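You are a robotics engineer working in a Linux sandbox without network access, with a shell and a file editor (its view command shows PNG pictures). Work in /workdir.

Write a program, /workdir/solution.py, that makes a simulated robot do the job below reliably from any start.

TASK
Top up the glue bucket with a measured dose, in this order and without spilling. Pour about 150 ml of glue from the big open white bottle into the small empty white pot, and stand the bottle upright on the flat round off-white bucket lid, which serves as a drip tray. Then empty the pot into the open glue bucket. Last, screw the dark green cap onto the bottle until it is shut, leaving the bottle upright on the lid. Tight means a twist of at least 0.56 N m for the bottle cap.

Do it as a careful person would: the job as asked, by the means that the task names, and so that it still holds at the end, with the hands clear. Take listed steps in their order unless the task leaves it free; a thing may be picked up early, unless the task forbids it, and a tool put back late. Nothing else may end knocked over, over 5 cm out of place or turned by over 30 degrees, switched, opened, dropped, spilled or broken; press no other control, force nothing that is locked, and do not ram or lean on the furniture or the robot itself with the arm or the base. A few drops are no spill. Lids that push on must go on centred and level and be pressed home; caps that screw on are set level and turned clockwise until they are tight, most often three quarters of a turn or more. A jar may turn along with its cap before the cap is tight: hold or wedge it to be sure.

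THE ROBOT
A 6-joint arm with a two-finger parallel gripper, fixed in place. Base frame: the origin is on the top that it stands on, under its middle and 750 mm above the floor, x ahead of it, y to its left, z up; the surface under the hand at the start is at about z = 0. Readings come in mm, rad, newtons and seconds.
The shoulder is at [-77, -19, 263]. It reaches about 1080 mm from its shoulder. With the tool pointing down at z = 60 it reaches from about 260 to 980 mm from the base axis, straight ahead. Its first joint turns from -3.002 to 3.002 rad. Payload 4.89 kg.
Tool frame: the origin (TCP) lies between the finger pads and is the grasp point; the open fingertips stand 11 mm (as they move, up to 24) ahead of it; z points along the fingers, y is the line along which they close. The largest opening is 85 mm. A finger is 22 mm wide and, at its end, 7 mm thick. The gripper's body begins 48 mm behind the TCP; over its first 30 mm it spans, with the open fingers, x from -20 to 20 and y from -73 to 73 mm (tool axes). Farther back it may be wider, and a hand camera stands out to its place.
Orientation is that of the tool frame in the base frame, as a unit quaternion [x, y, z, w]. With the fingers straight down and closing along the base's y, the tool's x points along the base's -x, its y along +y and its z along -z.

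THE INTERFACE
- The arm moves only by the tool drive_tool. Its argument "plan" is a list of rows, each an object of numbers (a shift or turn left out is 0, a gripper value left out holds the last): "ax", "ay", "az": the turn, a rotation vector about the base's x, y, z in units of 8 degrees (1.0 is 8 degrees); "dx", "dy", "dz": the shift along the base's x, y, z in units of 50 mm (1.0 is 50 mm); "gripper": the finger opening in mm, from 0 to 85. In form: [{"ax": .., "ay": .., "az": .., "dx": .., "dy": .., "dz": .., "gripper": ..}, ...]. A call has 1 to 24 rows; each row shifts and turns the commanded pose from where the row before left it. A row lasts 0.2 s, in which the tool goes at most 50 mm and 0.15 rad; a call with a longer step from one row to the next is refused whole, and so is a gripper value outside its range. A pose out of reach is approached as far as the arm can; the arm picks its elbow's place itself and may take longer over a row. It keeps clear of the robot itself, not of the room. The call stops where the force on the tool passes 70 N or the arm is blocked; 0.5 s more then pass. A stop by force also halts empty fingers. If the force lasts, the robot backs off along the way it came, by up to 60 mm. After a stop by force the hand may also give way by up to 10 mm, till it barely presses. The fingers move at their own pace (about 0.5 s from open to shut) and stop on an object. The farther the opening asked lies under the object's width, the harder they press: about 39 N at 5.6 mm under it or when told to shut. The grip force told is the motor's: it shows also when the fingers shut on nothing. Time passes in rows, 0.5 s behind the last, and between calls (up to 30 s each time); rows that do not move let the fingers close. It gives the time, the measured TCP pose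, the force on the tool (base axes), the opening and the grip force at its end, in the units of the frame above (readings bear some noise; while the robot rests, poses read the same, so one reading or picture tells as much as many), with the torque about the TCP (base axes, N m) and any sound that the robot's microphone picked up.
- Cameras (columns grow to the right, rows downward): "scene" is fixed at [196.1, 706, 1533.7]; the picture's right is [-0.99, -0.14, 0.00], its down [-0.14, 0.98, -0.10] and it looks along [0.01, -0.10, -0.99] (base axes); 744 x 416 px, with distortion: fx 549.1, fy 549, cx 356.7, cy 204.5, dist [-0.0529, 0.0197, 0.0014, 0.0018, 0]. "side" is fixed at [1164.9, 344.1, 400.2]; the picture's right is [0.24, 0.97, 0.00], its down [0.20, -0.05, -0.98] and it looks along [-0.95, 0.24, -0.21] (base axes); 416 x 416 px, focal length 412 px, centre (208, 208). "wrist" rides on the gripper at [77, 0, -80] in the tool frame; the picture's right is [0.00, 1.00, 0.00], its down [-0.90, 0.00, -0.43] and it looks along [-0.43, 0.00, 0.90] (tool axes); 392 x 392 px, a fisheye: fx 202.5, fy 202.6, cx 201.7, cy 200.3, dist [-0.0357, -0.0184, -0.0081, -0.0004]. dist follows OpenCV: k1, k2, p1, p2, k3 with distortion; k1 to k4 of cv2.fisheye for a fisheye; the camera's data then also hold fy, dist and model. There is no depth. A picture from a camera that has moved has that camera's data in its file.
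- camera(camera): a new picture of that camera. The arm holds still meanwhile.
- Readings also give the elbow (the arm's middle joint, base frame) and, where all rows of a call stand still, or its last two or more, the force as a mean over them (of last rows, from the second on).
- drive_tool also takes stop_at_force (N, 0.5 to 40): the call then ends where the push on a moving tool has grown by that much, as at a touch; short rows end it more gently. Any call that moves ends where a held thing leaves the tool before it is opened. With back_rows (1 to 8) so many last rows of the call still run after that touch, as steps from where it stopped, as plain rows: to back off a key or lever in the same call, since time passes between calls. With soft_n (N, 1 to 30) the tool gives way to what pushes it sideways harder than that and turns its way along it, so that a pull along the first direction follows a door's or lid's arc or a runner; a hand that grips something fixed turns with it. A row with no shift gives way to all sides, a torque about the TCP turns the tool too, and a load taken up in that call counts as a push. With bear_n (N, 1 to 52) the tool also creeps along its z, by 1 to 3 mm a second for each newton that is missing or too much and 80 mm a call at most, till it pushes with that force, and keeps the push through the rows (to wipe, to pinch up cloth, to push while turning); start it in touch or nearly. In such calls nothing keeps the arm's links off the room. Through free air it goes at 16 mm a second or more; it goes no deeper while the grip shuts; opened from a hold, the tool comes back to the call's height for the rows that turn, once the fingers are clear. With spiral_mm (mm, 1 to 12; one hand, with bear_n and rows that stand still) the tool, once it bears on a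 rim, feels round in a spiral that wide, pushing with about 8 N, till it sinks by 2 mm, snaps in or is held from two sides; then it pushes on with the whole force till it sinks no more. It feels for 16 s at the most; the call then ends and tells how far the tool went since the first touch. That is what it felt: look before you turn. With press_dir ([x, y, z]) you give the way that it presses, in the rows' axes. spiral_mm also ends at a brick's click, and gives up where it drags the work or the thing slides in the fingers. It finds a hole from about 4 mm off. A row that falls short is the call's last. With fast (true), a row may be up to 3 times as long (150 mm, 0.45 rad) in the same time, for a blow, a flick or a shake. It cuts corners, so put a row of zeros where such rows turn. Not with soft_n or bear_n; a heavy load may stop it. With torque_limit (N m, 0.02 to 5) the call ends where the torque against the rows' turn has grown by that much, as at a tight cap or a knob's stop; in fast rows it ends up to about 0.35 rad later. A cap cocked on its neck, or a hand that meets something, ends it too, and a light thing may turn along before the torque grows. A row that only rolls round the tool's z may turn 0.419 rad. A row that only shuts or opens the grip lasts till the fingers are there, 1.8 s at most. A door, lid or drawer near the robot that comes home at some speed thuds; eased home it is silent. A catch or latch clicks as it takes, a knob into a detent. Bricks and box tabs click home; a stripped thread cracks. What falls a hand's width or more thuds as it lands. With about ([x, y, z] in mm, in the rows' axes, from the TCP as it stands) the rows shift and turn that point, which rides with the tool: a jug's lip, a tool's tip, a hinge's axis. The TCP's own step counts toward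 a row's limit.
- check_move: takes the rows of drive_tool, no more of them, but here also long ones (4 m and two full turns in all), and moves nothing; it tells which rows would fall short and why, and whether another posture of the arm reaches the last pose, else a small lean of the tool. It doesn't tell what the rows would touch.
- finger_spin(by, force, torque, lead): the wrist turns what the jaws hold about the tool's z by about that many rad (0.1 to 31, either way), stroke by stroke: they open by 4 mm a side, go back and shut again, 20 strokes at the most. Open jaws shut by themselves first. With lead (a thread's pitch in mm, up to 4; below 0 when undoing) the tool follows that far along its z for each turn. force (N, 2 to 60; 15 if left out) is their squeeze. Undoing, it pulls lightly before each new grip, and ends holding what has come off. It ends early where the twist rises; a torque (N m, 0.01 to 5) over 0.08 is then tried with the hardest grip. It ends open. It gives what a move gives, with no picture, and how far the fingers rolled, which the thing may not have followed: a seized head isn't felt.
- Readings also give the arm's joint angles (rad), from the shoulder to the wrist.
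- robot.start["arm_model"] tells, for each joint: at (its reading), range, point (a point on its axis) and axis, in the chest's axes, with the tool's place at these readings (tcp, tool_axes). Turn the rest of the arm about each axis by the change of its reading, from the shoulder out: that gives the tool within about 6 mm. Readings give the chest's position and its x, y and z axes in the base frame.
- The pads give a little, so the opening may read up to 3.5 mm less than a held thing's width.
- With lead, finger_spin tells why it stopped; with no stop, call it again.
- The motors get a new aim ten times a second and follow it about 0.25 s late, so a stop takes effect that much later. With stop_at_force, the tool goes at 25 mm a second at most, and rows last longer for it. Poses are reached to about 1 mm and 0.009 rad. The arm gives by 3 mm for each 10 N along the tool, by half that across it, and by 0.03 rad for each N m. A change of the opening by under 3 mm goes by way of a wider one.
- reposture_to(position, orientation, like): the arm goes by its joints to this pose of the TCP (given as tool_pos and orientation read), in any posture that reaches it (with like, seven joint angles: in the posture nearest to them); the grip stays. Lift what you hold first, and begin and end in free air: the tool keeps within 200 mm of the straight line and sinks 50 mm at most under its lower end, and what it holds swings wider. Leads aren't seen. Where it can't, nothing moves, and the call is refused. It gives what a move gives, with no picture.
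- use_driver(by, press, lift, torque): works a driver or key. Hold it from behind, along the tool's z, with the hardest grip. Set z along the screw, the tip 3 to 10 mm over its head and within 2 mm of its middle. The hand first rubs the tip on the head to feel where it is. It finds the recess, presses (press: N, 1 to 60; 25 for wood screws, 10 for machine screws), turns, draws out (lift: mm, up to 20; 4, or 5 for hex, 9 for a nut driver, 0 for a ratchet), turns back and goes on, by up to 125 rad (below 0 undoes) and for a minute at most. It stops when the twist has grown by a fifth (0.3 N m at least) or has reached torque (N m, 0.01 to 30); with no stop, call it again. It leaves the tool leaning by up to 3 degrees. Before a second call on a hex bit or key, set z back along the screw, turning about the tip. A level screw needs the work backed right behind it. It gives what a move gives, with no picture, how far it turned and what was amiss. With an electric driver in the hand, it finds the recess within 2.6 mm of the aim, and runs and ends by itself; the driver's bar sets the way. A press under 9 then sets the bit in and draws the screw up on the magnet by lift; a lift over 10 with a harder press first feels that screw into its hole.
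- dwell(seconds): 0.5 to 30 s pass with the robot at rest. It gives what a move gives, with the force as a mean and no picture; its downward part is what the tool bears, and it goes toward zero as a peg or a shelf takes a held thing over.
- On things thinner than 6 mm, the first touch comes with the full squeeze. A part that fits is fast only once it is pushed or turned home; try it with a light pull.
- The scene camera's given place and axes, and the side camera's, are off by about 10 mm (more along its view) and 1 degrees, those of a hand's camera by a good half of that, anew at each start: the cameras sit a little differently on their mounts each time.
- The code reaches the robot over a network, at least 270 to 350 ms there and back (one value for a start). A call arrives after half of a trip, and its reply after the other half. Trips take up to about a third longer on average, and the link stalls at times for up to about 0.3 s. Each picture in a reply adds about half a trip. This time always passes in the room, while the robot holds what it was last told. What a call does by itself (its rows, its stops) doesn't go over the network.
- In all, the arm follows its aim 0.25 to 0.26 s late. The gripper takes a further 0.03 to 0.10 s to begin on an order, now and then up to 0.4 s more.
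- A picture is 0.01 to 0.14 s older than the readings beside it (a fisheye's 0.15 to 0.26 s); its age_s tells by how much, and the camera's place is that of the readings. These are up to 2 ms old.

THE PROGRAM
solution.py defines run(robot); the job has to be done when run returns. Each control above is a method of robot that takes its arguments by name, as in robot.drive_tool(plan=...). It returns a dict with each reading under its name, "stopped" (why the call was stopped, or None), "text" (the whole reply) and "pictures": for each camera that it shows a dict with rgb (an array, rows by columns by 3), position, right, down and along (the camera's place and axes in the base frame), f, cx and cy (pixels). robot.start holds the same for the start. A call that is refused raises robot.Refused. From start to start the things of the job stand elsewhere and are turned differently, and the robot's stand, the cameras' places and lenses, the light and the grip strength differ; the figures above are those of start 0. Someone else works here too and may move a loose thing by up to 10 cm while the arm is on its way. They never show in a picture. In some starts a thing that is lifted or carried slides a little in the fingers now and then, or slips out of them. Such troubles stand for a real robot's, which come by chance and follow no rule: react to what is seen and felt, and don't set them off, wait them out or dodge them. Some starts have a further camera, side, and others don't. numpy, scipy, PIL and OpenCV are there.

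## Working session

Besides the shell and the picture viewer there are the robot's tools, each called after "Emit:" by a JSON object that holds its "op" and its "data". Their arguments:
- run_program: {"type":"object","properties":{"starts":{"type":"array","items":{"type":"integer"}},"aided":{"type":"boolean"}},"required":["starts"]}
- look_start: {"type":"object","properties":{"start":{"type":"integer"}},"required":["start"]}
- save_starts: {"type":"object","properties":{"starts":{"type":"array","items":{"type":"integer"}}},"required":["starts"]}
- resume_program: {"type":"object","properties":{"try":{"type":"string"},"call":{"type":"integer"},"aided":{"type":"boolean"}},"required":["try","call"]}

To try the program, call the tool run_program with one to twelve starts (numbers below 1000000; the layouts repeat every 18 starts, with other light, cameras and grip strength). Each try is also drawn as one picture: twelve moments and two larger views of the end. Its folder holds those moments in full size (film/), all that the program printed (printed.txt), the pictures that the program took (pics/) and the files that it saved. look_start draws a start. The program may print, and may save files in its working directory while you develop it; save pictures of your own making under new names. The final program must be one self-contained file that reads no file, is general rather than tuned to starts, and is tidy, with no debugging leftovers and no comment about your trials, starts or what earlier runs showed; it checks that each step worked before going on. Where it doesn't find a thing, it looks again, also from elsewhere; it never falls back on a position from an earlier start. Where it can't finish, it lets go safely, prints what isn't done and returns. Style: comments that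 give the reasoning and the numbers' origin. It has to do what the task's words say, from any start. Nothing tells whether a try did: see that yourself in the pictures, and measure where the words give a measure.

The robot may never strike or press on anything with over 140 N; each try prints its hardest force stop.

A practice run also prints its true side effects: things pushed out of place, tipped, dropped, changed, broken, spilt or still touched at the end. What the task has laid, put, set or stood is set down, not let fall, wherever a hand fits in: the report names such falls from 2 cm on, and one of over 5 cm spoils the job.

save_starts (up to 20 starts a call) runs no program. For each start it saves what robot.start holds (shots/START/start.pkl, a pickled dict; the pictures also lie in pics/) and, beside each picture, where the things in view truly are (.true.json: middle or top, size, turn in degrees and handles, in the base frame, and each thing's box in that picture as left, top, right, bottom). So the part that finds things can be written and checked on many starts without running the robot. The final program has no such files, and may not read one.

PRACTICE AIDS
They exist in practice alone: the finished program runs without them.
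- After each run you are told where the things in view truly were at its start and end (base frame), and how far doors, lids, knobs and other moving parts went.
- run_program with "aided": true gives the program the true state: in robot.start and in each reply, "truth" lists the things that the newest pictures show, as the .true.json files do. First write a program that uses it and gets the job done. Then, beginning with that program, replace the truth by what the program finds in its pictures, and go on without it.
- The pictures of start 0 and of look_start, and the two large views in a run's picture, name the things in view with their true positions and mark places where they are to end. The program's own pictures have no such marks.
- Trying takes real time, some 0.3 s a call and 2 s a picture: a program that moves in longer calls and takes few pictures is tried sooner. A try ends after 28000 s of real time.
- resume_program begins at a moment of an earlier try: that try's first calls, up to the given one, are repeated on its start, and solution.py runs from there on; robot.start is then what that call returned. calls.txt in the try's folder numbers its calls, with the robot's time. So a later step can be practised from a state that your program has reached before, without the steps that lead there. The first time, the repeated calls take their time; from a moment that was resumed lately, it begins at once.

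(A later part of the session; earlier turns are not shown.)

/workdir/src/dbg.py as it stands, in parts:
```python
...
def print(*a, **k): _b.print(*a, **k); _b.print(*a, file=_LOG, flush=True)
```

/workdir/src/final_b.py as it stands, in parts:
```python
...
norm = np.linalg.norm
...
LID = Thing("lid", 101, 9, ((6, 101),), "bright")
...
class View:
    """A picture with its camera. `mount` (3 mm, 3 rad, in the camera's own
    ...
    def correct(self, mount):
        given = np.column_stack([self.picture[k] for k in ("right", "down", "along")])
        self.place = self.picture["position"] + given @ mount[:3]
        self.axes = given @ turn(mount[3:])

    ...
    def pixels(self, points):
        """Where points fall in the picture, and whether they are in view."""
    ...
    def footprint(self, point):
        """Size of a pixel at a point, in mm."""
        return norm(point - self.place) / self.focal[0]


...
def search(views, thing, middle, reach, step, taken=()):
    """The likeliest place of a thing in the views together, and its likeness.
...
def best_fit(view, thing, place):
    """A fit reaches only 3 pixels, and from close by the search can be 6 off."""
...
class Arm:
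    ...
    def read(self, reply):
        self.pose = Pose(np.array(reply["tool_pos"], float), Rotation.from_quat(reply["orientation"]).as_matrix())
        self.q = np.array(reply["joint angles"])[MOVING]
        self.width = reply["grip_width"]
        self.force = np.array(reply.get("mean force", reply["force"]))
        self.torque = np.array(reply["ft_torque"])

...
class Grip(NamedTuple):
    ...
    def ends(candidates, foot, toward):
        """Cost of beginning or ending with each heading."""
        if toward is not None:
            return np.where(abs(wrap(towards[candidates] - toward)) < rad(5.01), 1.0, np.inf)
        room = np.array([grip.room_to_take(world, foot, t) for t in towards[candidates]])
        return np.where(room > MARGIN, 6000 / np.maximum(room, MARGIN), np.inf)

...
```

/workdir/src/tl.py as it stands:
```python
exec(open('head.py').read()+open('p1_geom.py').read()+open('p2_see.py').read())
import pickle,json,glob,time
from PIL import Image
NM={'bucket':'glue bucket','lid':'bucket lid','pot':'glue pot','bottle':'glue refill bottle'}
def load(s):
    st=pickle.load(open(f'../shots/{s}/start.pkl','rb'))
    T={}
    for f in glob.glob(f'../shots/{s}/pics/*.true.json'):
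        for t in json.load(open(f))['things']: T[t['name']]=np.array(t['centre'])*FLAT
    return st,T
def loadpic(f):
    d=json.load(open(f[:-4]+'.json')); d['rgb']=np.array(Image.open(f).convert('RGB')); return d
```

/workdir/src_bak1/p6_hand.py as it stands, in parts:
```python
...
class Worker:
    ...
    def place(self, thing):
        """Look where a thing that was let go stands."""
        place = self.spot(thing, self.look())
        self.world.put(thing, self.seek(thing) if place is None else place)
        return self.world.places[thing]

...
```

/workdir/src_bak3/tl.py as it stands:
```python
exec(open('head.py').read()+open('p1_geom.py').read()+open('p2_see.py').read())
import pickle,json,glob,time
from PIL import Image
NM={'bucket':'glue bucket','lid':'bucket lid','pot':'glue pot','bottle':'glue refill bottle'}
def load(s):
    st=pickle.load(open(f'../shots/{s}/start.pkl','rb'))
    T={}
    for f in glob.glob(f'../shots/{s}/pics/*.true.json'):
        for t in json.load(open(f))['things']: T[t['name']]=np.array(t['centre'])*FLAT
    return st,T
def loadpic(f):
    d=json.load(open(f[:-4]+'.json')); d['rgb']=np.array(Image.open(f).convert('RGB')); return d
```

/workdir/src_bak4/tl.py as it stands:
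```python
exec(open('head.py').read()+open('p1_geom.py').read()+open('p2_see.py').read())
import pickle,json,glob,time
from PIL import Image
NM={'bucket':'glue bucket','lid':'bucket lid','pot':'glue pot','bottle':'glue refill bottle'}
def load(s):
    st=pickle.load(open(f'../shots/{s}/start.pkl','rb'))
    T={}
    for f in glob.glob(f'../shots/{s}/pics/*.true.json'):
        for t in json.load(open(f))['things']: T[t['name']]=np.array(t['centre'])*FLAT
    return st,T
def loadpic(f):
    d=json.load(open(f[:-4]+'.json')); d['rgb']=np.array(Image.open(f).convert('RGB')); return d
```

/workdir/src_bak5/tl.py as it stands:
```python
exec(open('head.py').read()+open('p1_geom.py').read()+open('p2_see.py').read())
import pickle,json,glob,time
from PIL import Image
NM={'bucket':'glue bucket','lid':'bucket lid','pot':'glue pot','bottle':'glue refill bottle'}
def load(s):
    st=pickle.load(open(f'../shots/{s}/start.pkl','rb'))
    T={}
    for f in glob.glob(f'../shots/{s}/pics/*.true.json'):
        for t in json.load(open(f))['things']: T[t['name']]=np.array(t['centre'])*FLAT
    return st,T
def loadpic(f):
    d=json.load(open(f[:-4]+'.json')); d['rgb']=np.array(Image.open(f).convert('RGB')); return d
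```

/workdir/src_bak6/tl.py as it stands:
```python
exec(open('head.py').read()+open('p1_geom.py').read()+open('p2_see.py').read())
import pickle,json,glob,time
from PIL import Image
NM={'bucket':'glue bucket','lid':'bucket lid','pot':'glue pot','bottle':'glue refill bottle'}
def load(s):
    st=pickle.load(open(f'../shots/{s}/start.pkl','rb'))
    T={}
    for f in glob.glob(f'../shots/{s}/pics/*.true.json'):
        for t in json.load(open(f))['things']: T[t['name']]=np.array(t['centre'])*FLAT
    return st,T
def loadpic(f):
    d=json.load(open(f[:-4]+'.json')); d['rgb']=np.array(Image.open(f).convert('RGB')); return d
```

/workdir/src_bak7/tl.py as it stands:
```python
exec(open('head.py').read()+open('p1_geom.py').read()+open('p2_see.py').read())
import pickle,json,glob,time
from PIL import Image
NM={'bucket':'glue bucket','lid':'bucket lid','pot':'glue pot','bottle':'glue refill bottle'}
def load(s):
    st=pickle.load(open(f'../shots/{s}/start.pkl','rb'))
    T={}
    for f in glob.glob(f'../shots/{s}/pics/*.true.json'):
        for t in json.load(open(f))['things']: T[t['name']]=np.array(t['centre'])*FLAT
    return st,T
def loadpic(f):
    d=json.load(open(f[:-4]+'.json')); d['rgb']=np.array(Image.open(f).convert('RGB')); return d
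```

Emit:
{"op": "run_program", "data": {"starts": [134,135,136,137,138,139,140,141,142,143]}}

```text
start 134: the program ran to its end; ended at 465 s after 199 calls; force stops 0; side effects: none; picture: runs/057_start134/film.png
truly, at the start (base frame, mm): glue refill bottle middle [207.0, 856.0, 119.0], turned -134.0 degrees; glue pot middle [478.0, 667.0, 45.0], turned 66.0 degrees; bucket lid middle [280.0, 620.0, 5.0], turned -180.0 degrees; glue bucket middle [269.0, 323.0, 95.0], turned -172.0 degrees; honeycomb pad middle [261.0, 93.0, 314.0], turned -83.0 degrees; honeycomb pad middle [262.0, 96.0, 284.0], turned -84.0 degrees; honeycomb pad middle [260.0, 93.0, 254.0], turned -82.0 degrees; honeycomb pad middle [257.0, 94.0, 224.0], turned -83.0 degrees; bucket handle middle [322.0, 330.0, 94.0], turned to -135.0 degrees (shut -135.0, open 135.0)
truly, at the end (base frame, mm): glue refill bottle middle [285.0, 626.0, 128.0], turned -90.0 degrees; glue pot middle [101.0, 556.0, 48.0], turned 78.0 degrees; bucket lid middle [281.0, 622.0, 4.0], turned 179.0 degrees; glue bucket middle [269.0, 323.0, 95.0], turned -172.0 degrees; bottle cap middle [285.0, 625.0, 243.0], turned -102.0 degrees; foil scrap middle [246.0, 485.0, 3.0], turned -180.0 degrees; bucket handle middle [322.0, 331.0, 94.0], turned to -135.0 degrees (shut -135.0, open 135.0); empty sachet middle [402.0, 482.0, 5.0], its own corners [[380.0, 501.0, 0.0], [372.0, 476.0, 1.0], [421.0, 458.0, 4.0], [431.0, 492.0, 0.0]], 76% lying open; paper scrap middle [218.0, 458.0, 2.0], turned 180.0 degrees; paper scrap middle [83.0, 528.0, 2.0], turned -180.0 degrees; empty sachet middle [134.0, 448.0, 4.0], its own corners [[170.0, 462.0, 0.0], [130.0, 487.0, 3.0], [105.0, 440.0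, 1.0], [139.0, 409.0, 0.0]], 94% lying open; wrapper scrap middle [385.0, 414.0, 3.0], turned 180.0 degrees
truly, parts that move: bucket handle turns from -135 (shut) to 135 (open) degrees: -135 at the start, -135 to -135 on the way, -135 at the end
Poured 154 ml.
Tightened the cap with 0.61 N m.
Done.

start 135: the program ran to its end; ended at 534 s after 206 calls; force stops 0; side effects: none; picture: runs/057_start135/film.png
truly, at the start (base frame, mm): glue refill bottle middle [277.0, 831.0, 119.0], turned -148.0 degrees; glue pot middle [550.0, 737.0, 45.0], turned 47.0 degrees; bucket lid middle [280.0, 620.0, 5.0], turned 180.0 degrees; glue bucket middle [269.0, 323.0, 95.0], turned -172.0 degrees; honeycomb pad middle [261.0, 93.0, 314.0], turned -83.0 degrees; honeycomb pad middle [262.0, 96.0, 284.0], turned -84.0 degrees; honeycomb pad middle [260.0, 93.0, 254.0], turned -82.0 degrees; honeycomb pad middle [399.0, 75.0, 314.0], turned -80.0 degrees; bucket handle middle [322.0, 330.0, 94.0], turned to -135.0 degrees (shut -135.0, open 135.0); honeycomb pad middle [404.0, 77.0, 284.0], turned -80.0 degrees; honeycomb pad middle [257.0, 94.0, 224.0], turned -83.0 degrees; honeycomb pad middle [405.0, 77.0, 254.0], turned -80.0 degrees; honeycomb pad middle [256.0, 96.0, 194.0], turned -83.0 degrees
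truly, at the end (base frame, mm): glue refill bottle middle [280.0, 617.0, 128.0], turned 176.0 degrees; glue pot middle [104.0, 550.0, 48.0], turned 15.0 degrees; bucket lid middle [280.0, 621.0, 4.0], turned 179.0 degrees; glue bucket middle [269.0, 323.0, 95.0], turned -172.0 degrees; bottle cap middle [280.0, 617.0, 243.0], turned -147.0 degrees; foil scrap middle [246.0, 485.0, 3.0], turned 180.0 degrees; bucket handle middle [322.0, 330.0, 94.0], turned to -135.0 degrees (shut -135.0, open 135.0); empty sachet middle [402.0, 482.0, 5.0], its own corners [[380.0, 501.0, 0.0], [373.0, 475.0, 1.0], [421.0, 458.0, 4.0], [431.0, 491.0, 0.0]], 76% lying open; paper scrap middle [84.0, 530.0, 2.0], turned -180.0 degrees; empty sachet middle [134.0, 448.0, 4.0], its own corners [[170.0, 462.0, 0.0], [130.0, 487.0, 3.0], [106.0, 440.0, 1.0], [139.0, 409.0, 0.0]], 95% lying open; wrapper scrap middle [386.0, 414.0, 3.0], turned 180.0 degrees
truly, parts that move: bucket handle turns from -135 (shut) to 135 (open) degrees: -135 at the start, -135 to -135 on the way, -135 at the end
Poured 159 ml.
Tightened the cap with 0.61 N m.
Done.

start 136: the program ran to its end; ended at 678 s after 311 calls; force stops 0; side effects: none; picture: runs/057_start136/film.png
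truly, at the start (base frame, mm): glue refill bottle middle [161.0, 820.0, 119.0], turned -13.0 degrees; glue pot middle [540.0, 861.0, 45.0], turned 85.0 degrees; bucket lid middle [330.0, 620.0, 5.0], turned -180.0 degrees; glue bucket middle [319.0, 323.0, 95.0], turned -172.0 degrees; honeycomb pad middle [311.0, 93.0, 314.0], turned -83.0 degrees; honeycomb pad middle [312.0, 96.0, 284.0], turned -84.0 degrees; honeycomb pad middle [310.0, 93.0, 254.0], turned -82.0 degrees
truly, at the end (base frame, mm): glue refill bottle middle [385.0, 621.0, 128.0], turned -53.0 degrees; glue pot middle [100.0, 499.0, 47.0], turned 37.0 degrees; bucket lid middle [379.0, 622.0, 4.0], turned -172.0 degrees; glue bucket middle [319.0, 323.0, 95.0], turned -172.0 degrees; bottle cap middle [385.0, 621.0, 243.0], turned -120.0 degrees; empty sachet middle [452.0, 482.0, 5.0], its own corners [[430.0, 501.0, 0.0], [422.0, 476.0, 1.0], [471.0, 458.0, 4.0], [481.0, 492.0, 0.0]], 76% lying open; bucket handle middle [372.0, 331.0, 94.0], turned to -135.0 degrees (shut -135.0, open 135.0); foil scrap middle [296.0, 485.0, 3.0], turned -180.0 degrees; paper scrap middle [268.0, 458.0, 2.0], turned 180.0 degrees; wrapper scrap middle [435.0, 414.0, 3.0], turned 180.0 degrees; foam strip middle [544.0, 426.0, 14.0]; empty sachet middle [184.0, 448.0, 4.0], its own corners [[221.0, 462.0, 0.0], [180.0, 487.0, 3.0], [155.0, 440.0, 0.0], [189.0, 408.0, 0.0]], 96% lying open; paper scrap middle [135.0, 531.0, 2.0], turned -179.0 degrees
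truly, parts that move: bucket handle turns from -135 (shut) to 135 (open) degrees: -135 at the start, -135 to -135 on the way, -135 at the end
Trouble while trying to pour 150 ml into the pot: the bottle met the bucket.
Trouble while trying to pour 150 ml into the pot: the bottle met the bucket.
Trouble while trying to pour 150 ml into the pot: stopped in row 8: the held thing left the tool; the commanded pose is now the measured one.
Trouble while trying to pour 150 ml into the pot: the lid has been moved.
Poured 154 ml.
Trouble while trying to screw the cap on tight: the cap took only 0.49 N m.
Tightened the cap with 0.67 N m.
Done.

start 137: the program ran to its end; ended at 487 s after 209 calls; force stops 0; side effects: none; picture: runs/057_start137/film.png
truly, at the start (base frame, mm): glue refill bottle middle [141.0, 842.0, 119.0], turned -40.0 degrees; glue pot middle [550.0, 692.0, 45.0], turned 24.0 degrees; bucket lid middle [280.0, 620.0, 5.0], turned -180.0 degrees; glue bucket middle [269.0, 323.0, 95.0], turned -172.0 degrees
truly, at the end (base frame, mm): glue refill bottle middle [285.0, 622.0, 128.0], turned -68.0 degrees; glue pot middle [97.0, 547.0, 48.0], turned 29.0 degrees; bucket lid middle [281.0, 621.0, 4.0], turned 179.0 degrees; glue bucket middle [269.0, 323.0, 95.0], turned -172.0 degrees; bottle cap middle [285.0, 622.0, 243.0], turned -105.0 degrees; foil scrap middle [246.0, 485.0, 3.0], turned -180.0 degrees; bucket handle middle [322.0, 331.0, 94.0], turned to -135.0 degrees (shut -135.0, open 135.0); empty sachet middle [402.0, 482.0, 5.0], its own corners [[380.0, 501.0, 0.0], [372.0, 476.0, 1.0], [421.0, 458.0, 4.0], [431.0, 492.0, 0.0]], 76% lying open; paper scrap middle [218.0, 458.0, 2.0], turned 180.0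 degrees; paper scrap middle [84.0, 529.0, 2.0], turned -180.0 degrees; empty sachet middle [134.0, 448.0, 4.0], its own corners [[170.0, 462.0, 0.0], [130.0, 487.0, 3.0], [105.0, 440.0, 1.0], [139.0, 409.0, 0.0]], 94% lying open; wrapper scrap middle [385.0, 414.0, 3.0], turned 180.0 degrees
truly, parts that move: bucket handle turns from -135 (shut) to 135 (open) degrees: -135 at the start, -135 to -135 on the way, -135 at the end
Looking for the pot from elsewhere.
Trouble while trying to pour 150 ml into the pot: the pot isn't where it was.
Poured 153 ml.
Tightened the cap with 0.71 N m.
Done.

start 138: the program ran to its end; ended at 482 s after 204 calls; force stops 0; side effects: none; picture: runs/057_start138/film.png
truly, at the start (base frame, mm): glue refill bottle middle [285.0, 874.0, 119.0], turned -144.0 degrees; glue pot middle [696.0, 762.0, 45.0], turned 168.0 degrees; bucket lid middle [330.0, 620.0, 5.0], turned -180.0 degrees; glue bucket middle [319.0, 323.0, 95.0], turned -172.0 degrees; honeycomb pad middle [449.0, 75.0, 314.0], turned -80.0 degrees; honeycomb pad middle [311.0, 93.0, 314.0], turned -83.0 degrees; honeycomb pad middle [454.0, 77.0, 284.0], turned -80.0 degrees; honeycomb pad middle [312.0, 96.0, 284.0], turned -84.0 degrees; honeycomb pad middle [455.0, 77.0, 254.0], turned -80.0 degrees; honeycomb pad middle [310.0, 93.0, 254.0], turned -82.0 degrees; honeycomb pad middle [453.0, 73.0, 224.0], turned -79.0 degrees; honeycomb pad middle [307.0, 94.0, 224.0], turned -83.0 degrees; honeycomb pad middle [507.0, -111.0, 344.0], turned -81.0 degrees; honeycomb pad middle [458.0, 69.0, 194.0], turned -80.0 degrees; honeycomb pad middle [306.0, 96.0, 194.0], turned -83.0 degrees; honeycomb pad middle [494.0, -136.0, 314.0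], turned -81.0 degrees
truly, at the end (base frame, mm): glue refill bottle middle [334.0, 623.0, 128.0], turned -80.0 degrees; glue pot middle [130.0, 537.0, 48.0], turned 140.0 degrees; bucket lid middle [331.0, 621.0, 4.0], turned 178.0 degrees; glue bucket middle [319.0, 323.0, 95.0], turned -172.0 degrees; bottle cap middle [335.0, 623.0, 243.0], turned -102.0 degrees; foil scrap middle [296.0, 485.0, 3.0], turned -180.0 degrees; bucket handle middle [372.0, 331.0, 94.0], turned to -135.0 degrees (shut -135.0, open 135.0); empty sachet middle [452.0, 482.0, 5.0], its own corners [[430.0, 501.0, 0.0], [422.0, 476.0, 1.0], [471.0, 458.0, 4.0], [481.0, 492.0, 0.0]], 76% lying open; paper scrap middle [268.0, 458.0, 2.0], turned 180.0 degrees; paper scrap middle [134.0, 530.0, 2.0], turned -180.0 degrees; empty sachet middle [184.0, 448.0, 4.0], its own corners [[220.0, 462.0, 0.0], [180.0, 487.0, 3.0], [156.0, 440.0, 1.0], [189.0, 409.0, 0.0]], 95% lying open; wrapper scrap middle [435.0, 414.0, 3.0], turned 180.0 degrees
truly, parts that move: bucket handle turns from -135 (shut) to 135 (open) degrees: -135 at the start, -135 to -135 on the way, -135 at the end
Poured 142 ml.
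Tightened the cap with 0.58 N m.
Done.

start 139: the program ran to its end; ended at 530 s after 210 calls; force stops 0; side effects: none; picture: runs/057_start139/film.png
truly, at the start (base frame, mm): glue refill bottle middle [209.0, 824.0, 119.0], turned -132.0 degrees; glue pot middle [604.0, 793.0, 45.0], turned -31.0 degrees; bucket lid middle [398.0, 642.0, 5.0], turned -87.0 degrees; glue bucket middle [269.0, 323.0, 95.0], turned -172.0 degrees; honeycomb pad middle [261.0, 93.0, 314.0], turned -83.0 degrees; honeycomb pad middle [399.0, 75.0, 314.0], turned -80.0 degrees; honeycomb pad middle [262.0, 96.0, 284.0], turned -84.0 degrees; honeycomb pad middle [404.0, 77.0, 284.0], turned -80.0 degrees; honeycomb pad middle [260.0, 93.0, 254.0], turned -82.0 degrees; honeycomb pad middle [405.0, 77.0, 254.0], turned -80.0 degrees; honeycomb pad middle [257.0, 94.0, 224.0], turned -83.0 degrees; honeycomb pad middle [403.0, 73.0, 224.0], turned -79.0 degrees
truly, at the end (base frame, mm): glue refill bottle middle [401.0, 641.0, 128.0], turned -178.0 degrees; glue pot middle [95.0, 554.0, 48.0], turned -45.0 degrees; bucket lid middle [399.0, 643.0, 4.0], turned -89.0 degrees; glue bucket middle [269.0, 323.0, 95.0], turned -172.0 degrees; bottle cap middle [401.0, 641.0, 243.0], turned -94.0 degrees; empty sachet middle [402.0, 482.0, 5.0], its own corners [[380.0, 501.0, 0.0], [372.0, 476.0, 1.0], [421.0, 458.0, 4.0], [431.0, 492.0, 0.0]], 76% lying open; bucket handle middle [322.0, 331.0, 94.0], turned to -135.0 degrees (shut -135.0, open 135.0); foam strip middle [494.0, 426.0, 14.0]; foil scrap middle [246.0, 485.0, 3.0], turned -180.0 degrees; wrapper scrap middle [385.0, 414.0, 3.0], turned 180.0 degrees; paper scrap middle [218.0, 458.0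, 2.0], turned 180.0 degrees
truly, parts that move: bucket handle turns from -135 (shut) to 135 (open) degrees: -135 at the start, -135 to -135 on the way, -135 at the end
Poured 149 ml.
Tightened the cap with 0.64 N m.
Done.

start 140: the program ran to its end; ended at 560 s after 249 calls; force stops 0; side effects: none; picture: runs/057_start140/film.png
truly, at the start (base frame, mm): glue refill bottle middle [37.0, 650.0, 119.0], turned 162.0 degrees; glue pot middle [593.0, 655.0, 45.0], turned 19.0 degrees; bucket lid middle [238.0, 732.0, 5.0], turned -97.0 degrees; glue bucket middle [269.0, 273.0, 95.0], turned -172.0 degrees; honeycomb pad middle [399.0, 25.0, 314.0], turned -80.0 degrees; honeycomb pad middle [404.0, 27.0, 284.0], turned -80.0 degrees; honeycomb pad middle [261.0, 43.0, 314.0], turned -83.0 degrees; honeycomb pad middle [262.0, 46.0, 284.0], turned -84.0 degrees; honeycomb pad middle [405.0, 27.0, 254.0], turned -80.0 degrees; bucket handle middle [322.0, 280.0, 94.0], turned to -135.0 degrees (shut -135.0, open 135.0); honeycomb pad middle [260.0, 43.0, 254.0], turned -82.0 degrees; honeycomb pad middle [403.0, 23.0, 224.0], turned -79.0 degrees; honeycomb pad middle [257.0, 44.0, 224.0], turned -83.0 degrees; honeycomb pad middle [408.0, 19.0, 194.0], turned -80.0 degrees; honeycomb pad middle [256.0, 46.0, 194.0], turned -83.0 degrees
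truly, at the end (base frame, mm): glue refill bottle middle [244.0, 741.0, 128.0], turned 97.0 degrees; glue pot middle [366.0, 538.0, 45.0], turned -71.0 degrees; bucket lid middle [240.0, 735.0, 4.0], turned -100.0 degrees; glue bucket middle [269.0, 273.0, 95.0], turned -172.0 degrees; bottle cap middle [244.0, 741.0, 243.0], turned -111.0 degrees
truly, parts that move: bucket handle turns from -135 (shut) to 135 (open) degrees: -135 at the start, -135 to -135 on the way, -135 at the end
Poured 145 ml.
Trouble while trying to screw the cap on tight: the cap took only 0.48 N m.
Trouble while trying to screw the cap on tight: a fingertip is sliding off the cap.
Tightened the cap with 0.64 N m.
Done.

start 141: the program ran to its end; ended at 477 s after 204 calls; force stops 0; side effects: none; picture: runs/057_start141/film.png
truly, at the start (base frame, mm): glue refill bottle middle [72.0, 680.0, 119.0], turned -10.0 degrees; glue pot middle [473.0, 742.0, 45.0], turned -159.0 degrees; bucket lid middle [280.0, 620.0, 5.0], turned 180.0 degrees; glue bucket middle [269.0, 323.0, 95.0], turned -172.0 degrees; honeycomb pad middle [399.0, 75.0, 314.0], turned -80.0 degrees; honeycomb pad middle [404.0, 77.0, 284.0], turned -80.0 degrees; honeycomb pad middle [261.0, 93.0, 314.0], turned -83.0 degrees; honeycomb pad middle [405.0, 77.0, 254.0], turned -80.0 degrees; honeycomb pad middle [262.0, 96.0, 284.0], turned -84.0 degrees; honeycomb pad middle [403.0, 73.0, 224.0], turned -79.0 degrees; honeycomb pad middle [260.0, 93.0, 254.0], turned -82.0 degrees; honeycomb pad middle [408.0, 69.0, 194.0], turned -80.0 degrees; honeycomb pad middle [257.0, 94.0, 224.0], turned -83.0 degrees; bucket handle middle [322.0, 330.0, 94.0], turned to -135.0 degrees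 (shut -135.0, open 135.0); honeycomb pad middle [405.0, 75.0, 164.0], turned -80.0 degrees; honeycomb pad middle [256.0, 96.0, 194.0], turned -83.0 degrees
truly, at the end (base frame, mm): glue refill bottle middle [283.0, 625.0, 128.0], turned -72.0 degrees; glue pot middle [72.0, 542.0, 48.0], turned 60.0 degrees; bucket lid middle [281.0, 621.0, 4.0], turned 178.0 degrees; glue bucket middle [269.0, 323.0, 95.0], turned -172.0 degrees; bottle cap middle [283.0, 625.0, 243.0], turned -104.0 degrees; foil scrap middle [246.0, 485.0, 3.0], turned 180.0 degrees; bucket handle middle [322.0, 330.0, 94.0], turned to -135.0 degrees (shut -135.0, open 135.0); paper scrap middle [218.0, 458.0, 2.0], turned 180.0 degrees; empty sachet middle [402.0, 482.0, 5.0], its own corners [[380.0, 501.0, 0.0], [373.0, 475.0, 1.0], [421.0, 458.0, 4.0], [431.0, 491.0, 0.0]], 76% lying open; paper scrap middle [83.0, 530.0, 2.0], turned 180.0 degrees; empty sachet middle [134.0, 448.0, 4.0], its own corners [[170.0, 462.0, 0.0], [130.0, 487.0, 3.0], [106.0, 440.0, 1.0], [139.0, 409.0, 0.0]], 95% lying open; wrapper scrap middle [386.0, 414.0, 3.0], turned 180.0 degrees
truly, parts that move: bucket handle turns from -135 (shut) to 135 (open) degrees: -135 at the start, -135 to -135 on the way, -135 at the end
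Poured 142 ml.
Tightened the cap with 0.56 N m.
Done.

start 142: the program ran to its end; ended at 595 s after 261 calls; force stops 2, the hardest at 71 N; side effects: none; picture: runs/057_start142/film.png
truly, at the start (base frame, mm): glue refill bottle middle [707.0, 140.0, 119.0], turned 18.0 degrees; glue pot middle [559.0, -57.0, 45.0], turned 105.0 degrees; bucket lid middle [520.0, 180.0, 5.0], turned 0.0 degrees; glue bucket middle [531.0, 477.0, 95.0], turned 8.0 degrees
truly, at the end (base frame, mm): glue refill bottle middle [523.0, 183.0, 128.0], turned -35.0 degrees; glue pot middle [781.0, 344.0, 45.0], turned 84.0 degrees; bucket lid middle [524.0, 181.0, 4.0], turned -3.0 degrees; glue bucket middle [531.0, 477.0, 95.0], turned 8.0 degrees; bottle cap middle [523.0, 184.0, 243.0], turned 4.0 degrees; foil scrap middle [554.0, 315.0, 3.0], turned 0.0 degrees; bucket handle middle [478.0, 469.0, 94.0], turned to -135.0 degrees (shut -135.0, open 135.0); empty sachet middle [398.0, 318.0, 5.0], its own corners [[420.0, 299.0, 0.0], [428.0, 324.0, 1.0], [379.0, 342.0, 4.0], [369.0, 308.0, 0.0]], 76% lying open; paper scrap middle [582.0, 342.0, 2.0], turned 0.0 degrees; paper scrap middle [717.0, 269.0, 2.0], turned 0.0 degrees; empty sachet middle [666.0, 352.0, 4.0], its own corners [[630.0, 338.0, 0.0], [670.0, 313.0, 3.0], [694.0, 360.0, 1.0], [661.0, 391.0, 0.0]], 95% lying open; wrapper scrap middle [415.0, 386.0, 3.0], turned 0.0 degrees
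truly, parts that move: bucket handle turns from -135 (shut) to 135 (open) degrees: -135 at the start, -135 to -135 on the way, -135 at the end
Poured 143 ml.
Trouble while trying to screw the cap on tight: a fingertip is sliding off the cap.
Trouble while trying to screw the cap on tight: stopped in row 3: the force on the tool passed its limit at 70 N (the readings are from after the stop); the commanded pose is now the measured one.
Trouble while trying to screw the cap on tight: stopped in row 3: the force on the tool passed its limit at 71 N (the readings are from after the stop); the commanded pose is now the measured one.
Tightened the cap with 0.68 N m.
Done.

start 143: the program ran to its end; ended at 464 s after 198 calls; force stops 0; side effects: none; picture: runs/057_start143/film.png
truly, at the start (base frame, mm): glue refill bottle middle [158.0, 854.0, 119.0], turned 121.0 degrees; glue pot middle [507.0, 867.0, 45.0], turned -77.0 degrees; bucket lid middle [251.0, 619.0, 5.0], turned -172.0 degrees; glue bucket middle [269.0, 323.0, 95.0], turned -172.0 degrees; honeycomb pad middle [261.0, 93.0, 314.0], turned -83.0 degrees; honeycomb pad middle [262.0, 96.0, 284.0], turned -84.0 degrees; honeycomb pad middle [260.0, 93.0, 254.0], turned -82.0 degrees
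truly, at the end (base frame, mm): glue refill bottle middle [248.0, 620.0, 128.0], turned 94.0 degrees; glue pot middle [94.0, 528.0, 49.0], turned -126.0 degrees; bucket lid middle [251.0, 620.0, 4.0], turned -173.0 degrees; glue bucket middle [269.0, 323.0, 95.0], turned -172.0 degrees; bottle cap middle [248.0, 620.0, 243.0], turned -101.0 degrees; foil scrap middle [246.0, 485.0, 3.0], turned -180.0 degrees; bucket handle middle [322.0, 330.0, 94.0], turned to -135.0 degrees (shut -135.0, open 135.0); paper scrap middle [83.0, 531.0, 2.0], turned -180.0 degrees; empty sachet middle [402.0, 482.0, 5.0], its own corners [[380.0, 501.0, 0.0], [372.0, 476.0, 1.0], [421.0, 458.0, 4.0], [431.0, 492.0, 0.0]], 76% lying open; empty sachet middle [134.0, 448.0, 4.0], its own corners [[170.0, 462.0, 0.0], [130.0, 487.0, 3.0], [106.0, 440.0, 1.0], [139.0, 409.0, 0.0]], 95% lying open; wrapper scrap middle [385.0, 414.0, 3.0], turned 180.0 degrees
truly, parts that move: bucket handle turns from -135 (shut) to 135 (open) degrees: -135 at the start, -135 to -135 on the way, -135 at the end
Poured 148 ml.
Tightened the cap with 0.60 N m.
Done.
```

```bash
cd /workdir; cmp solution.py src/final_b.py && echo same; ls runs/057_start134/film; python - <<'E'
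import cv2,glob,numpy as np
ims=[]
for s in range(134,144):
    f=sorted(glob.glob(f'runs/057_start{s}/pics/*wrist.png'))[-1]
    im=cv2.imread(f'runs/057_start{s}/film.png')[600:1000,760:1160]
    w=cv2.imread(f); w=cv2.resize(w[0:300,46:346],(380,380),interpolation=cv2.INTER_CUBIC)
    cv2.putText(w,str(s),(5,25),0,0.9,(0,255,255),2); ims.append(w)
cv2.imwrite('/tmp/ends.png',np.vstack([np.hstack(ims[:5]),np.hstack(ims[5:])]))
E
sed -n 1,140p runs/057_start136/calls.txt | tr '\n' ';' | cut -c1-3200
```

```text
same
00_0s.png
01_27s.png
02_51s.png
03_71s.png
04_88s.png
05_109s.png
06_190s.png
07_246s.png
08_284s.png
09_336s.png
10_409s.png
11_465s.png
1 4.0 s drive_tool;2 4.4 s camera;3 8.1 s drive_tool;4 8.6 s camera;5 12.3 s drive_tool;6 12.6 s camera;7 16.4 s drive_tool;8 16.9 s camera;9 20.1 s camera;10 22.8 s drive_tool;11 23.1 s camera;12 29.2 s drive_tool;13 30.3 s drive_tool;14 30.7 s camera;15 38.9 s drive_tool;16 42.5 s drive_tool;17 42.9 s camera;18 43.5 s camera;19 44.5 s camera;20 46.1 s drive_tool;21 47.2 s drive_tool;22 47.6 s camera;23 49.1 s drive_tool;24 50.2 s drive_tool;25 53.2 s drive_tool;26 54.4 s drive_tool;27 55.5 s drive_tool;28 57.0 s drive_tool;29 62.8 s drive_tool;30 64.5 s drive_tool;31 67.1 s drive_tool;32 68.2 s drive_tool;33 69.5 s drive_tool;34 71.4 s drive_tool;35 71.8 s camera;36 78.2 s drive_tool;37 79.5 s drive_tool;38 79.9 s camera;39 80.4 s camera;40 81.7 s camera;41 83.4 s drive_tool;42 84.5 s drive_tool;43 84.9 s camera;44 86.2 s drive_tool;45 87.3 s drive_tool;46 90.4 s drive_tool;47 91.5 s drive_tool;48 92.6 s drive_tool;49 94.5 s drive_tool;50 97.1 s drive_tool;51 99.3 s drive_tool;52 100.4 s drive_tool;53 100.9 s camera;54 101.4 s camera;55 107.0 s drive_tool;56 111.4 s drive_tool;57 117.1 s drive_tool;58 119.9 s drive_tool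;59 122.1 s drive_tool;60 123.2 s drive_tool;61 124.8 s drive_tool;62 126.6 s drive_tool;63 127.0 s camera;64 130.0 s drive_tool;65 130.4 s camera;66 131.0 s camera;67 132.1 s camera;68 134.6 s drive_tool;69 135.7 s drive_tool;70 136.1 s camera;71 137.4 s drive_tool;72 138.5 s drive_tool;73 141.6 s drive_tool;74 142.7 s drive_tool;75 143.8 s drive_tool;76 145.3 s drive_tool;77 146.9 s drive_tool;78 149.2 s drive_tool;79 150.2 s drive_tool;80 150.6 s camera;81 151.1 s camera;82 156.8 s drive_tool;83 161.1 s drive_tool;84 166.8 s drive_tool;85 169.7 s drive_tool;86 172.2 s drive_tool;87 173.3 s drive_tool;88 175.7 s drive_tool;89 177.6 s drive_tool;90 178.0 s camera;91 179.8 s drive_tool;92 180.3 s camera;93 180.8 s camera;94 182.1 s camera;95 183.7 s drive_tool;96 184.8 s drive_tool;97 185.3 s camera;98 186.6 s drive_tool;99 187.7 s drive_tool;100 190.8 s drive_tool;101 191.9 s drive_tool;102 193.0 s drive_tool;103 195.0 s drive_tool;104 196.8 s drive_tool;105 199.0 s drive_tool;106 200.1 s drive_tool;107 200.5 s camera;108 201.0 s camera;109 203.8 s drive_tool;110 205.0 s drive_tool;111 206.8 s drive_tool;112 208.7 s drive_tool;113 209.1 s camera;114 211.5 s drive_tool;115 211.9 s camera;116 212.4 s camera;117 214.9 s drive_tool;118 215.3 s camera;119 215.9 s camera;120 217.1 s camera;121 218.8 s drive_tool;122 220.0 s drive_tool;123 220.4 s camera;124 221.8 s drive_tool;125 222.9 s drive_tool;126 226.0 s drive_tool;127 227.0 s drive_tool;128 228.1 s drive_tool;129 230.1 s drive_tool;130 233.4 s drive_tool;131 236.0 s drive_tool;132 237.1 s drive_tool;133 237.4 s camera;134 238.0 s camera;135 242.5 s drive_tool;136 246.9 s drive_tool;137 248.0 s drive_tool;138 249.2 s drive_tool;139 280.2 s dwell;140 280.6 s camera;
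```

View /tmp/ends.png

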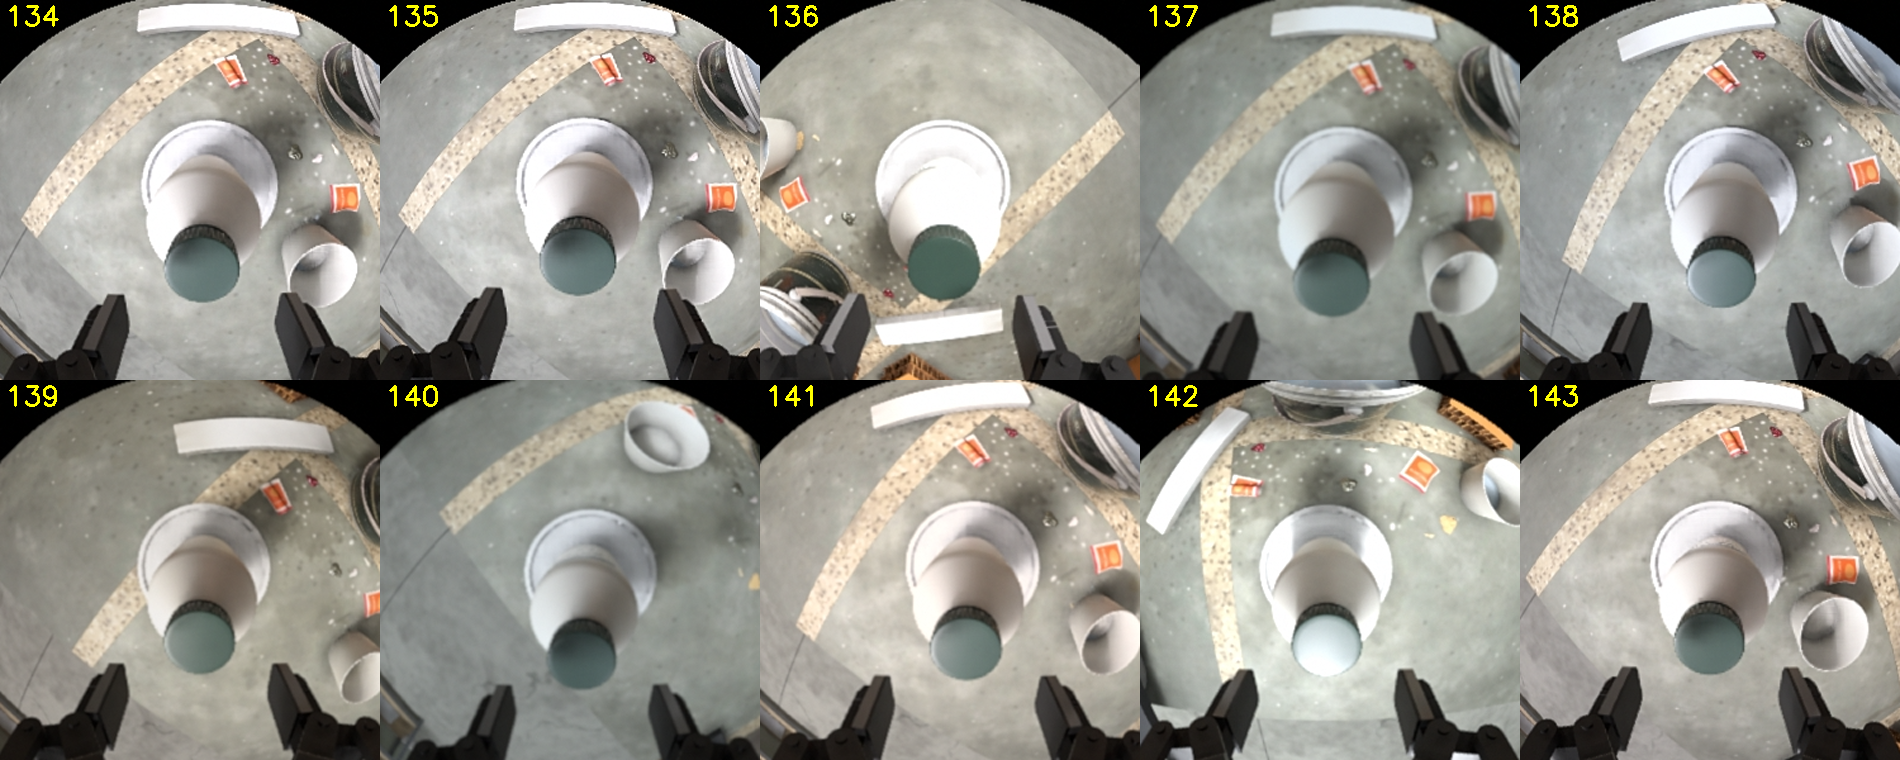

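View /workdir/runs/057_start136/film.png

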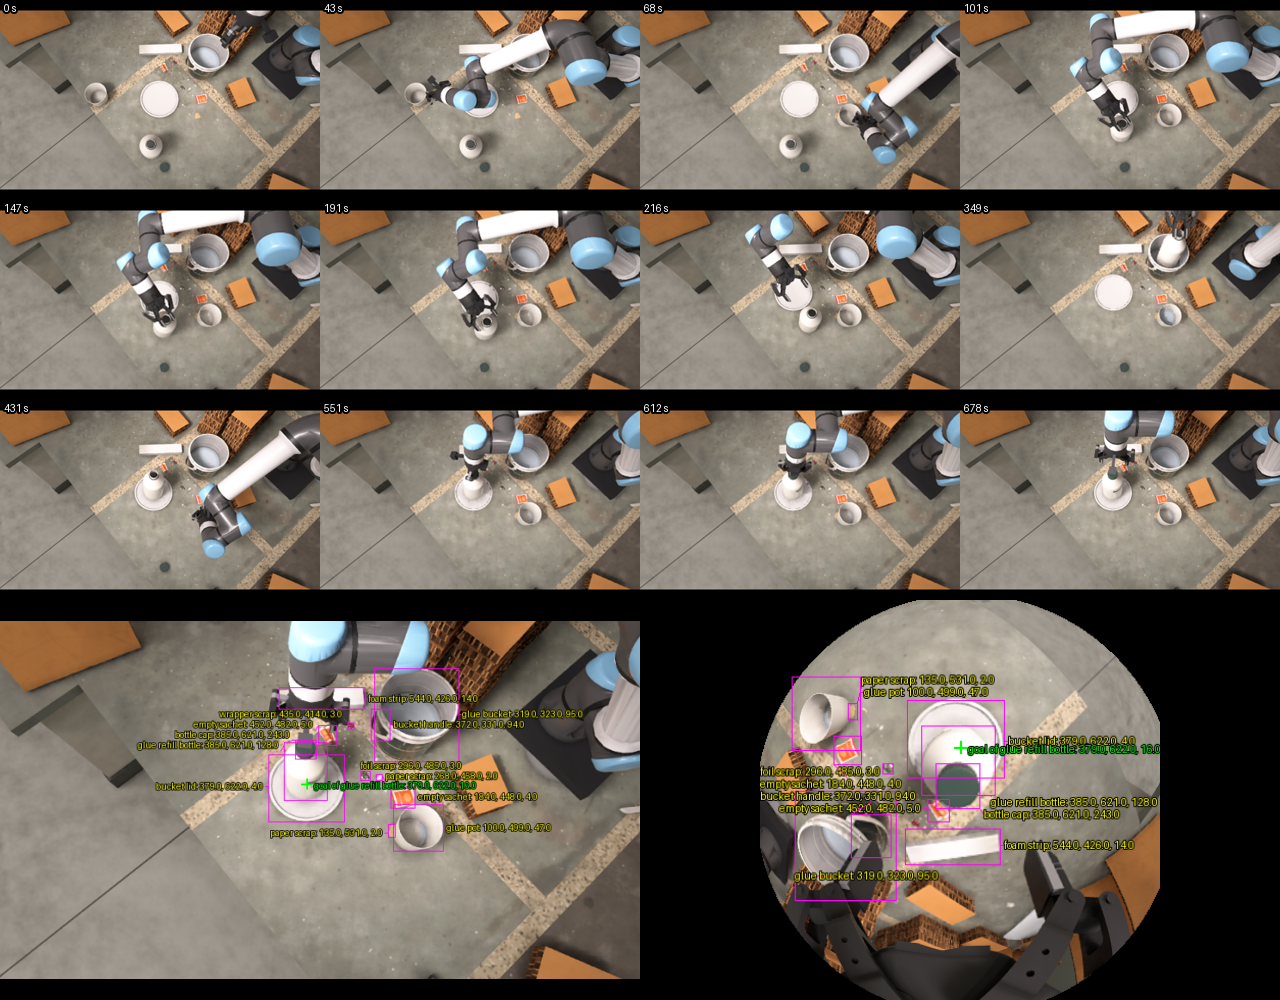

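View /workdir/runs/057_start142/film.png

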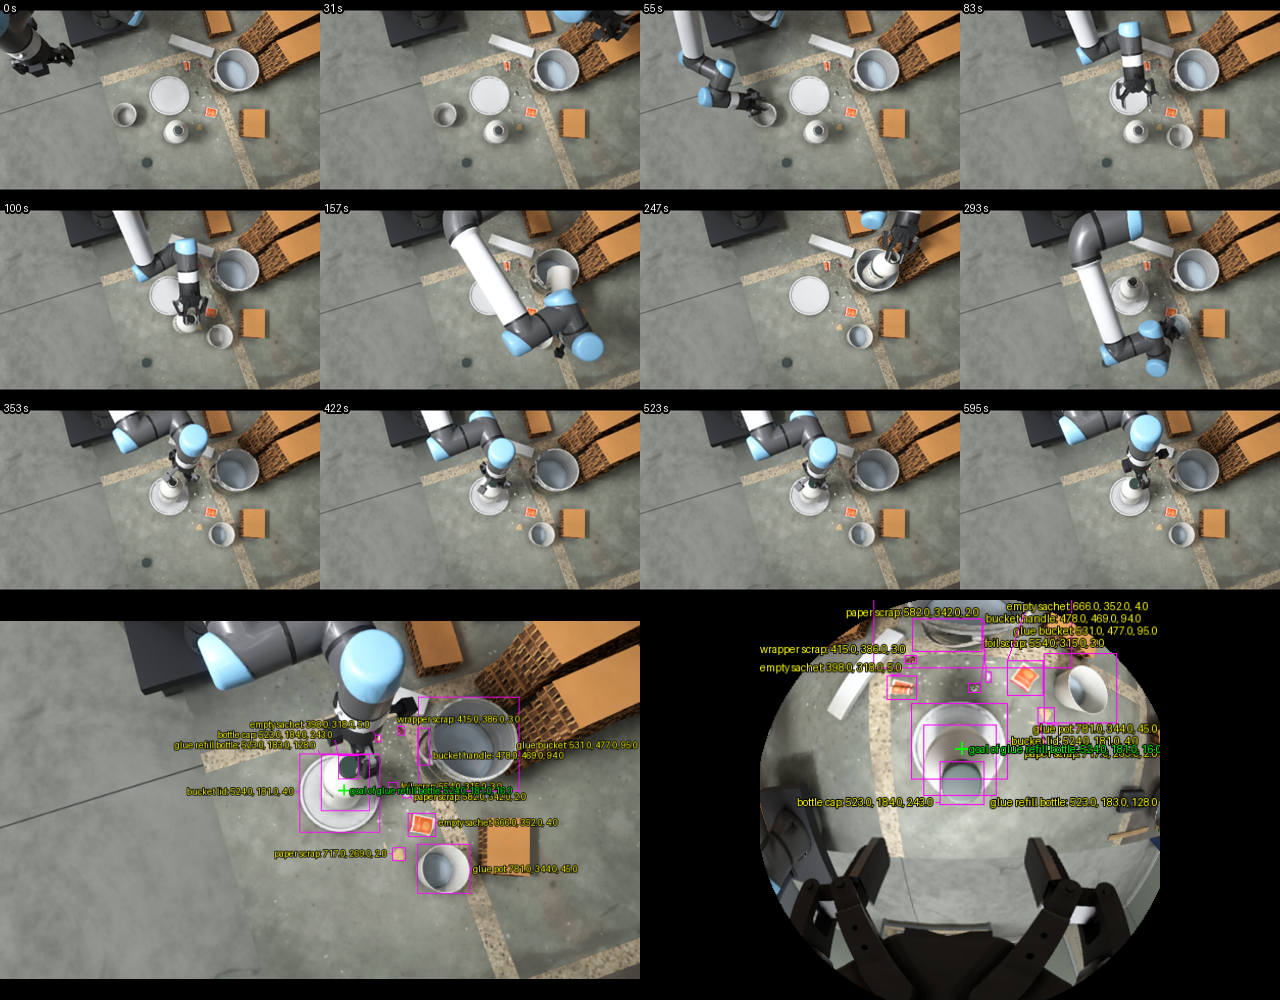

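```bash
cd /workdir/src; cat > t47.py <<'E'
exec(open('tl.py').read())
def pic(f):
    p=loadpic(f)
    for k in ('position','right','down','along'): p[k]=np.array(p[k])
    return p
def crop(f,at,half,txt):
    p=pic(f); uv,seen=View(p).pixels(np.array(at,float)); h=half/View(p).footprint(np.array(at,float))
    im=cv2.getRectSubPix(p['rgb'],(int(2*h),int(2*h)),tuple(map(float,uv))); im=cv2.resize(im,(240,240),interpolation=cv2.INTER_CUBIC)[...,::-1].copy()
    cv2.putText(im,txt,(3,16),0,0.5,(0,0,255),2); return im
# wrist views that have the pot nearest to their middle
def near(run,at):
    out=[]
    for f in sorted(glob.glob(f'../runs/{run}/pics/*wrist.png')):
        v=View(pic(f)); a=np.array(at,float)
        if norm(v.place-a)<260 and v.pixels(a)[1]: out.append(f)
    return out
rows=[]
for run,at in (('057_start142',(781,344,60)),('057_start138',(130,537,60))):
    fs=near(run,at); print(run,[f[-13:-10] for f in fs]); fs=(fs+[fs[-1]]*6)[:6] if len(fs)<6 else fs[:2]+fs[-4:]
    rows.append(np.hstack([crop(f,at,75,run[-3:]+' '+f[-13:-10]) for f in fs]))
fs=[f for f in sorted(glob.glob('../runs/057_start136/pics/*.png')) if 'side' not in f]; print([f.split('/')[-1][:-4] for f in fs[:45]])
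sc=[f for f in fs if 'scene' in f]
for f in sc[:12]:
    v=View(pic(f)); pl,s=search([v],LID,np.array([350,620,0.]),120,2.5); print(f[-13:-10],best_fit(v,LID,pl).place[:2].round(),round(float(s),2))
rows.append(np.hstack([crop(f,(300,620,0),260,'136 '+f[-13:-10]) for f in sc[5:11]]))
cv2.imwrite('/tmp/chk.png',np.vstack(rows))
E
python t47.py
```

```text
057_start142 ['042', '109', '111', '114', '142']
057_start138 ['044', '111', '113', '116', '127', '144']
['000_scene', '000_wrist', '002_wrist', '005_wrist', '007_wrist', '010_wrist', '011_scene', '013_wrist', '017_wrist', '021_wrist', '022_scene', '023_wrist', '026_wrist', '043_wrist', '047_wrist', '048_scene', '049_wrist', '052_wrist', '065_wrist', '066_scene', '078_wrist', '080_wrist', '081_scene', '082_wrist', '085_wrist', '097_wrist', '098_scene', '109_wrist', '112_wrist', '113_scene', '114_wrist', '117_wrist', '128_wrist', '129_scene', '134_wrist', '136_wrist', '138_scene', '140_wrist', '141_scene', '142_wrist', '145_wrist', '156_wrist', '157_scene', '164_wrist', '174_wrist']
000 [334. 621.] 0.82
011 [334. 621.] 0.82
022 [334. 621.] 0.6
048 [334. 620.] 0.67
066 [335. 621.] 0.47
081 [334. 620.] 0.63
098 [334. 621.] 0.53
113 [334. 621.] 0.57
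129 [334. 621.] 0.49
138 [382. 621.] 0.52
141 [383. 620.] 0.43
157 [382. 621.] 0.83
```

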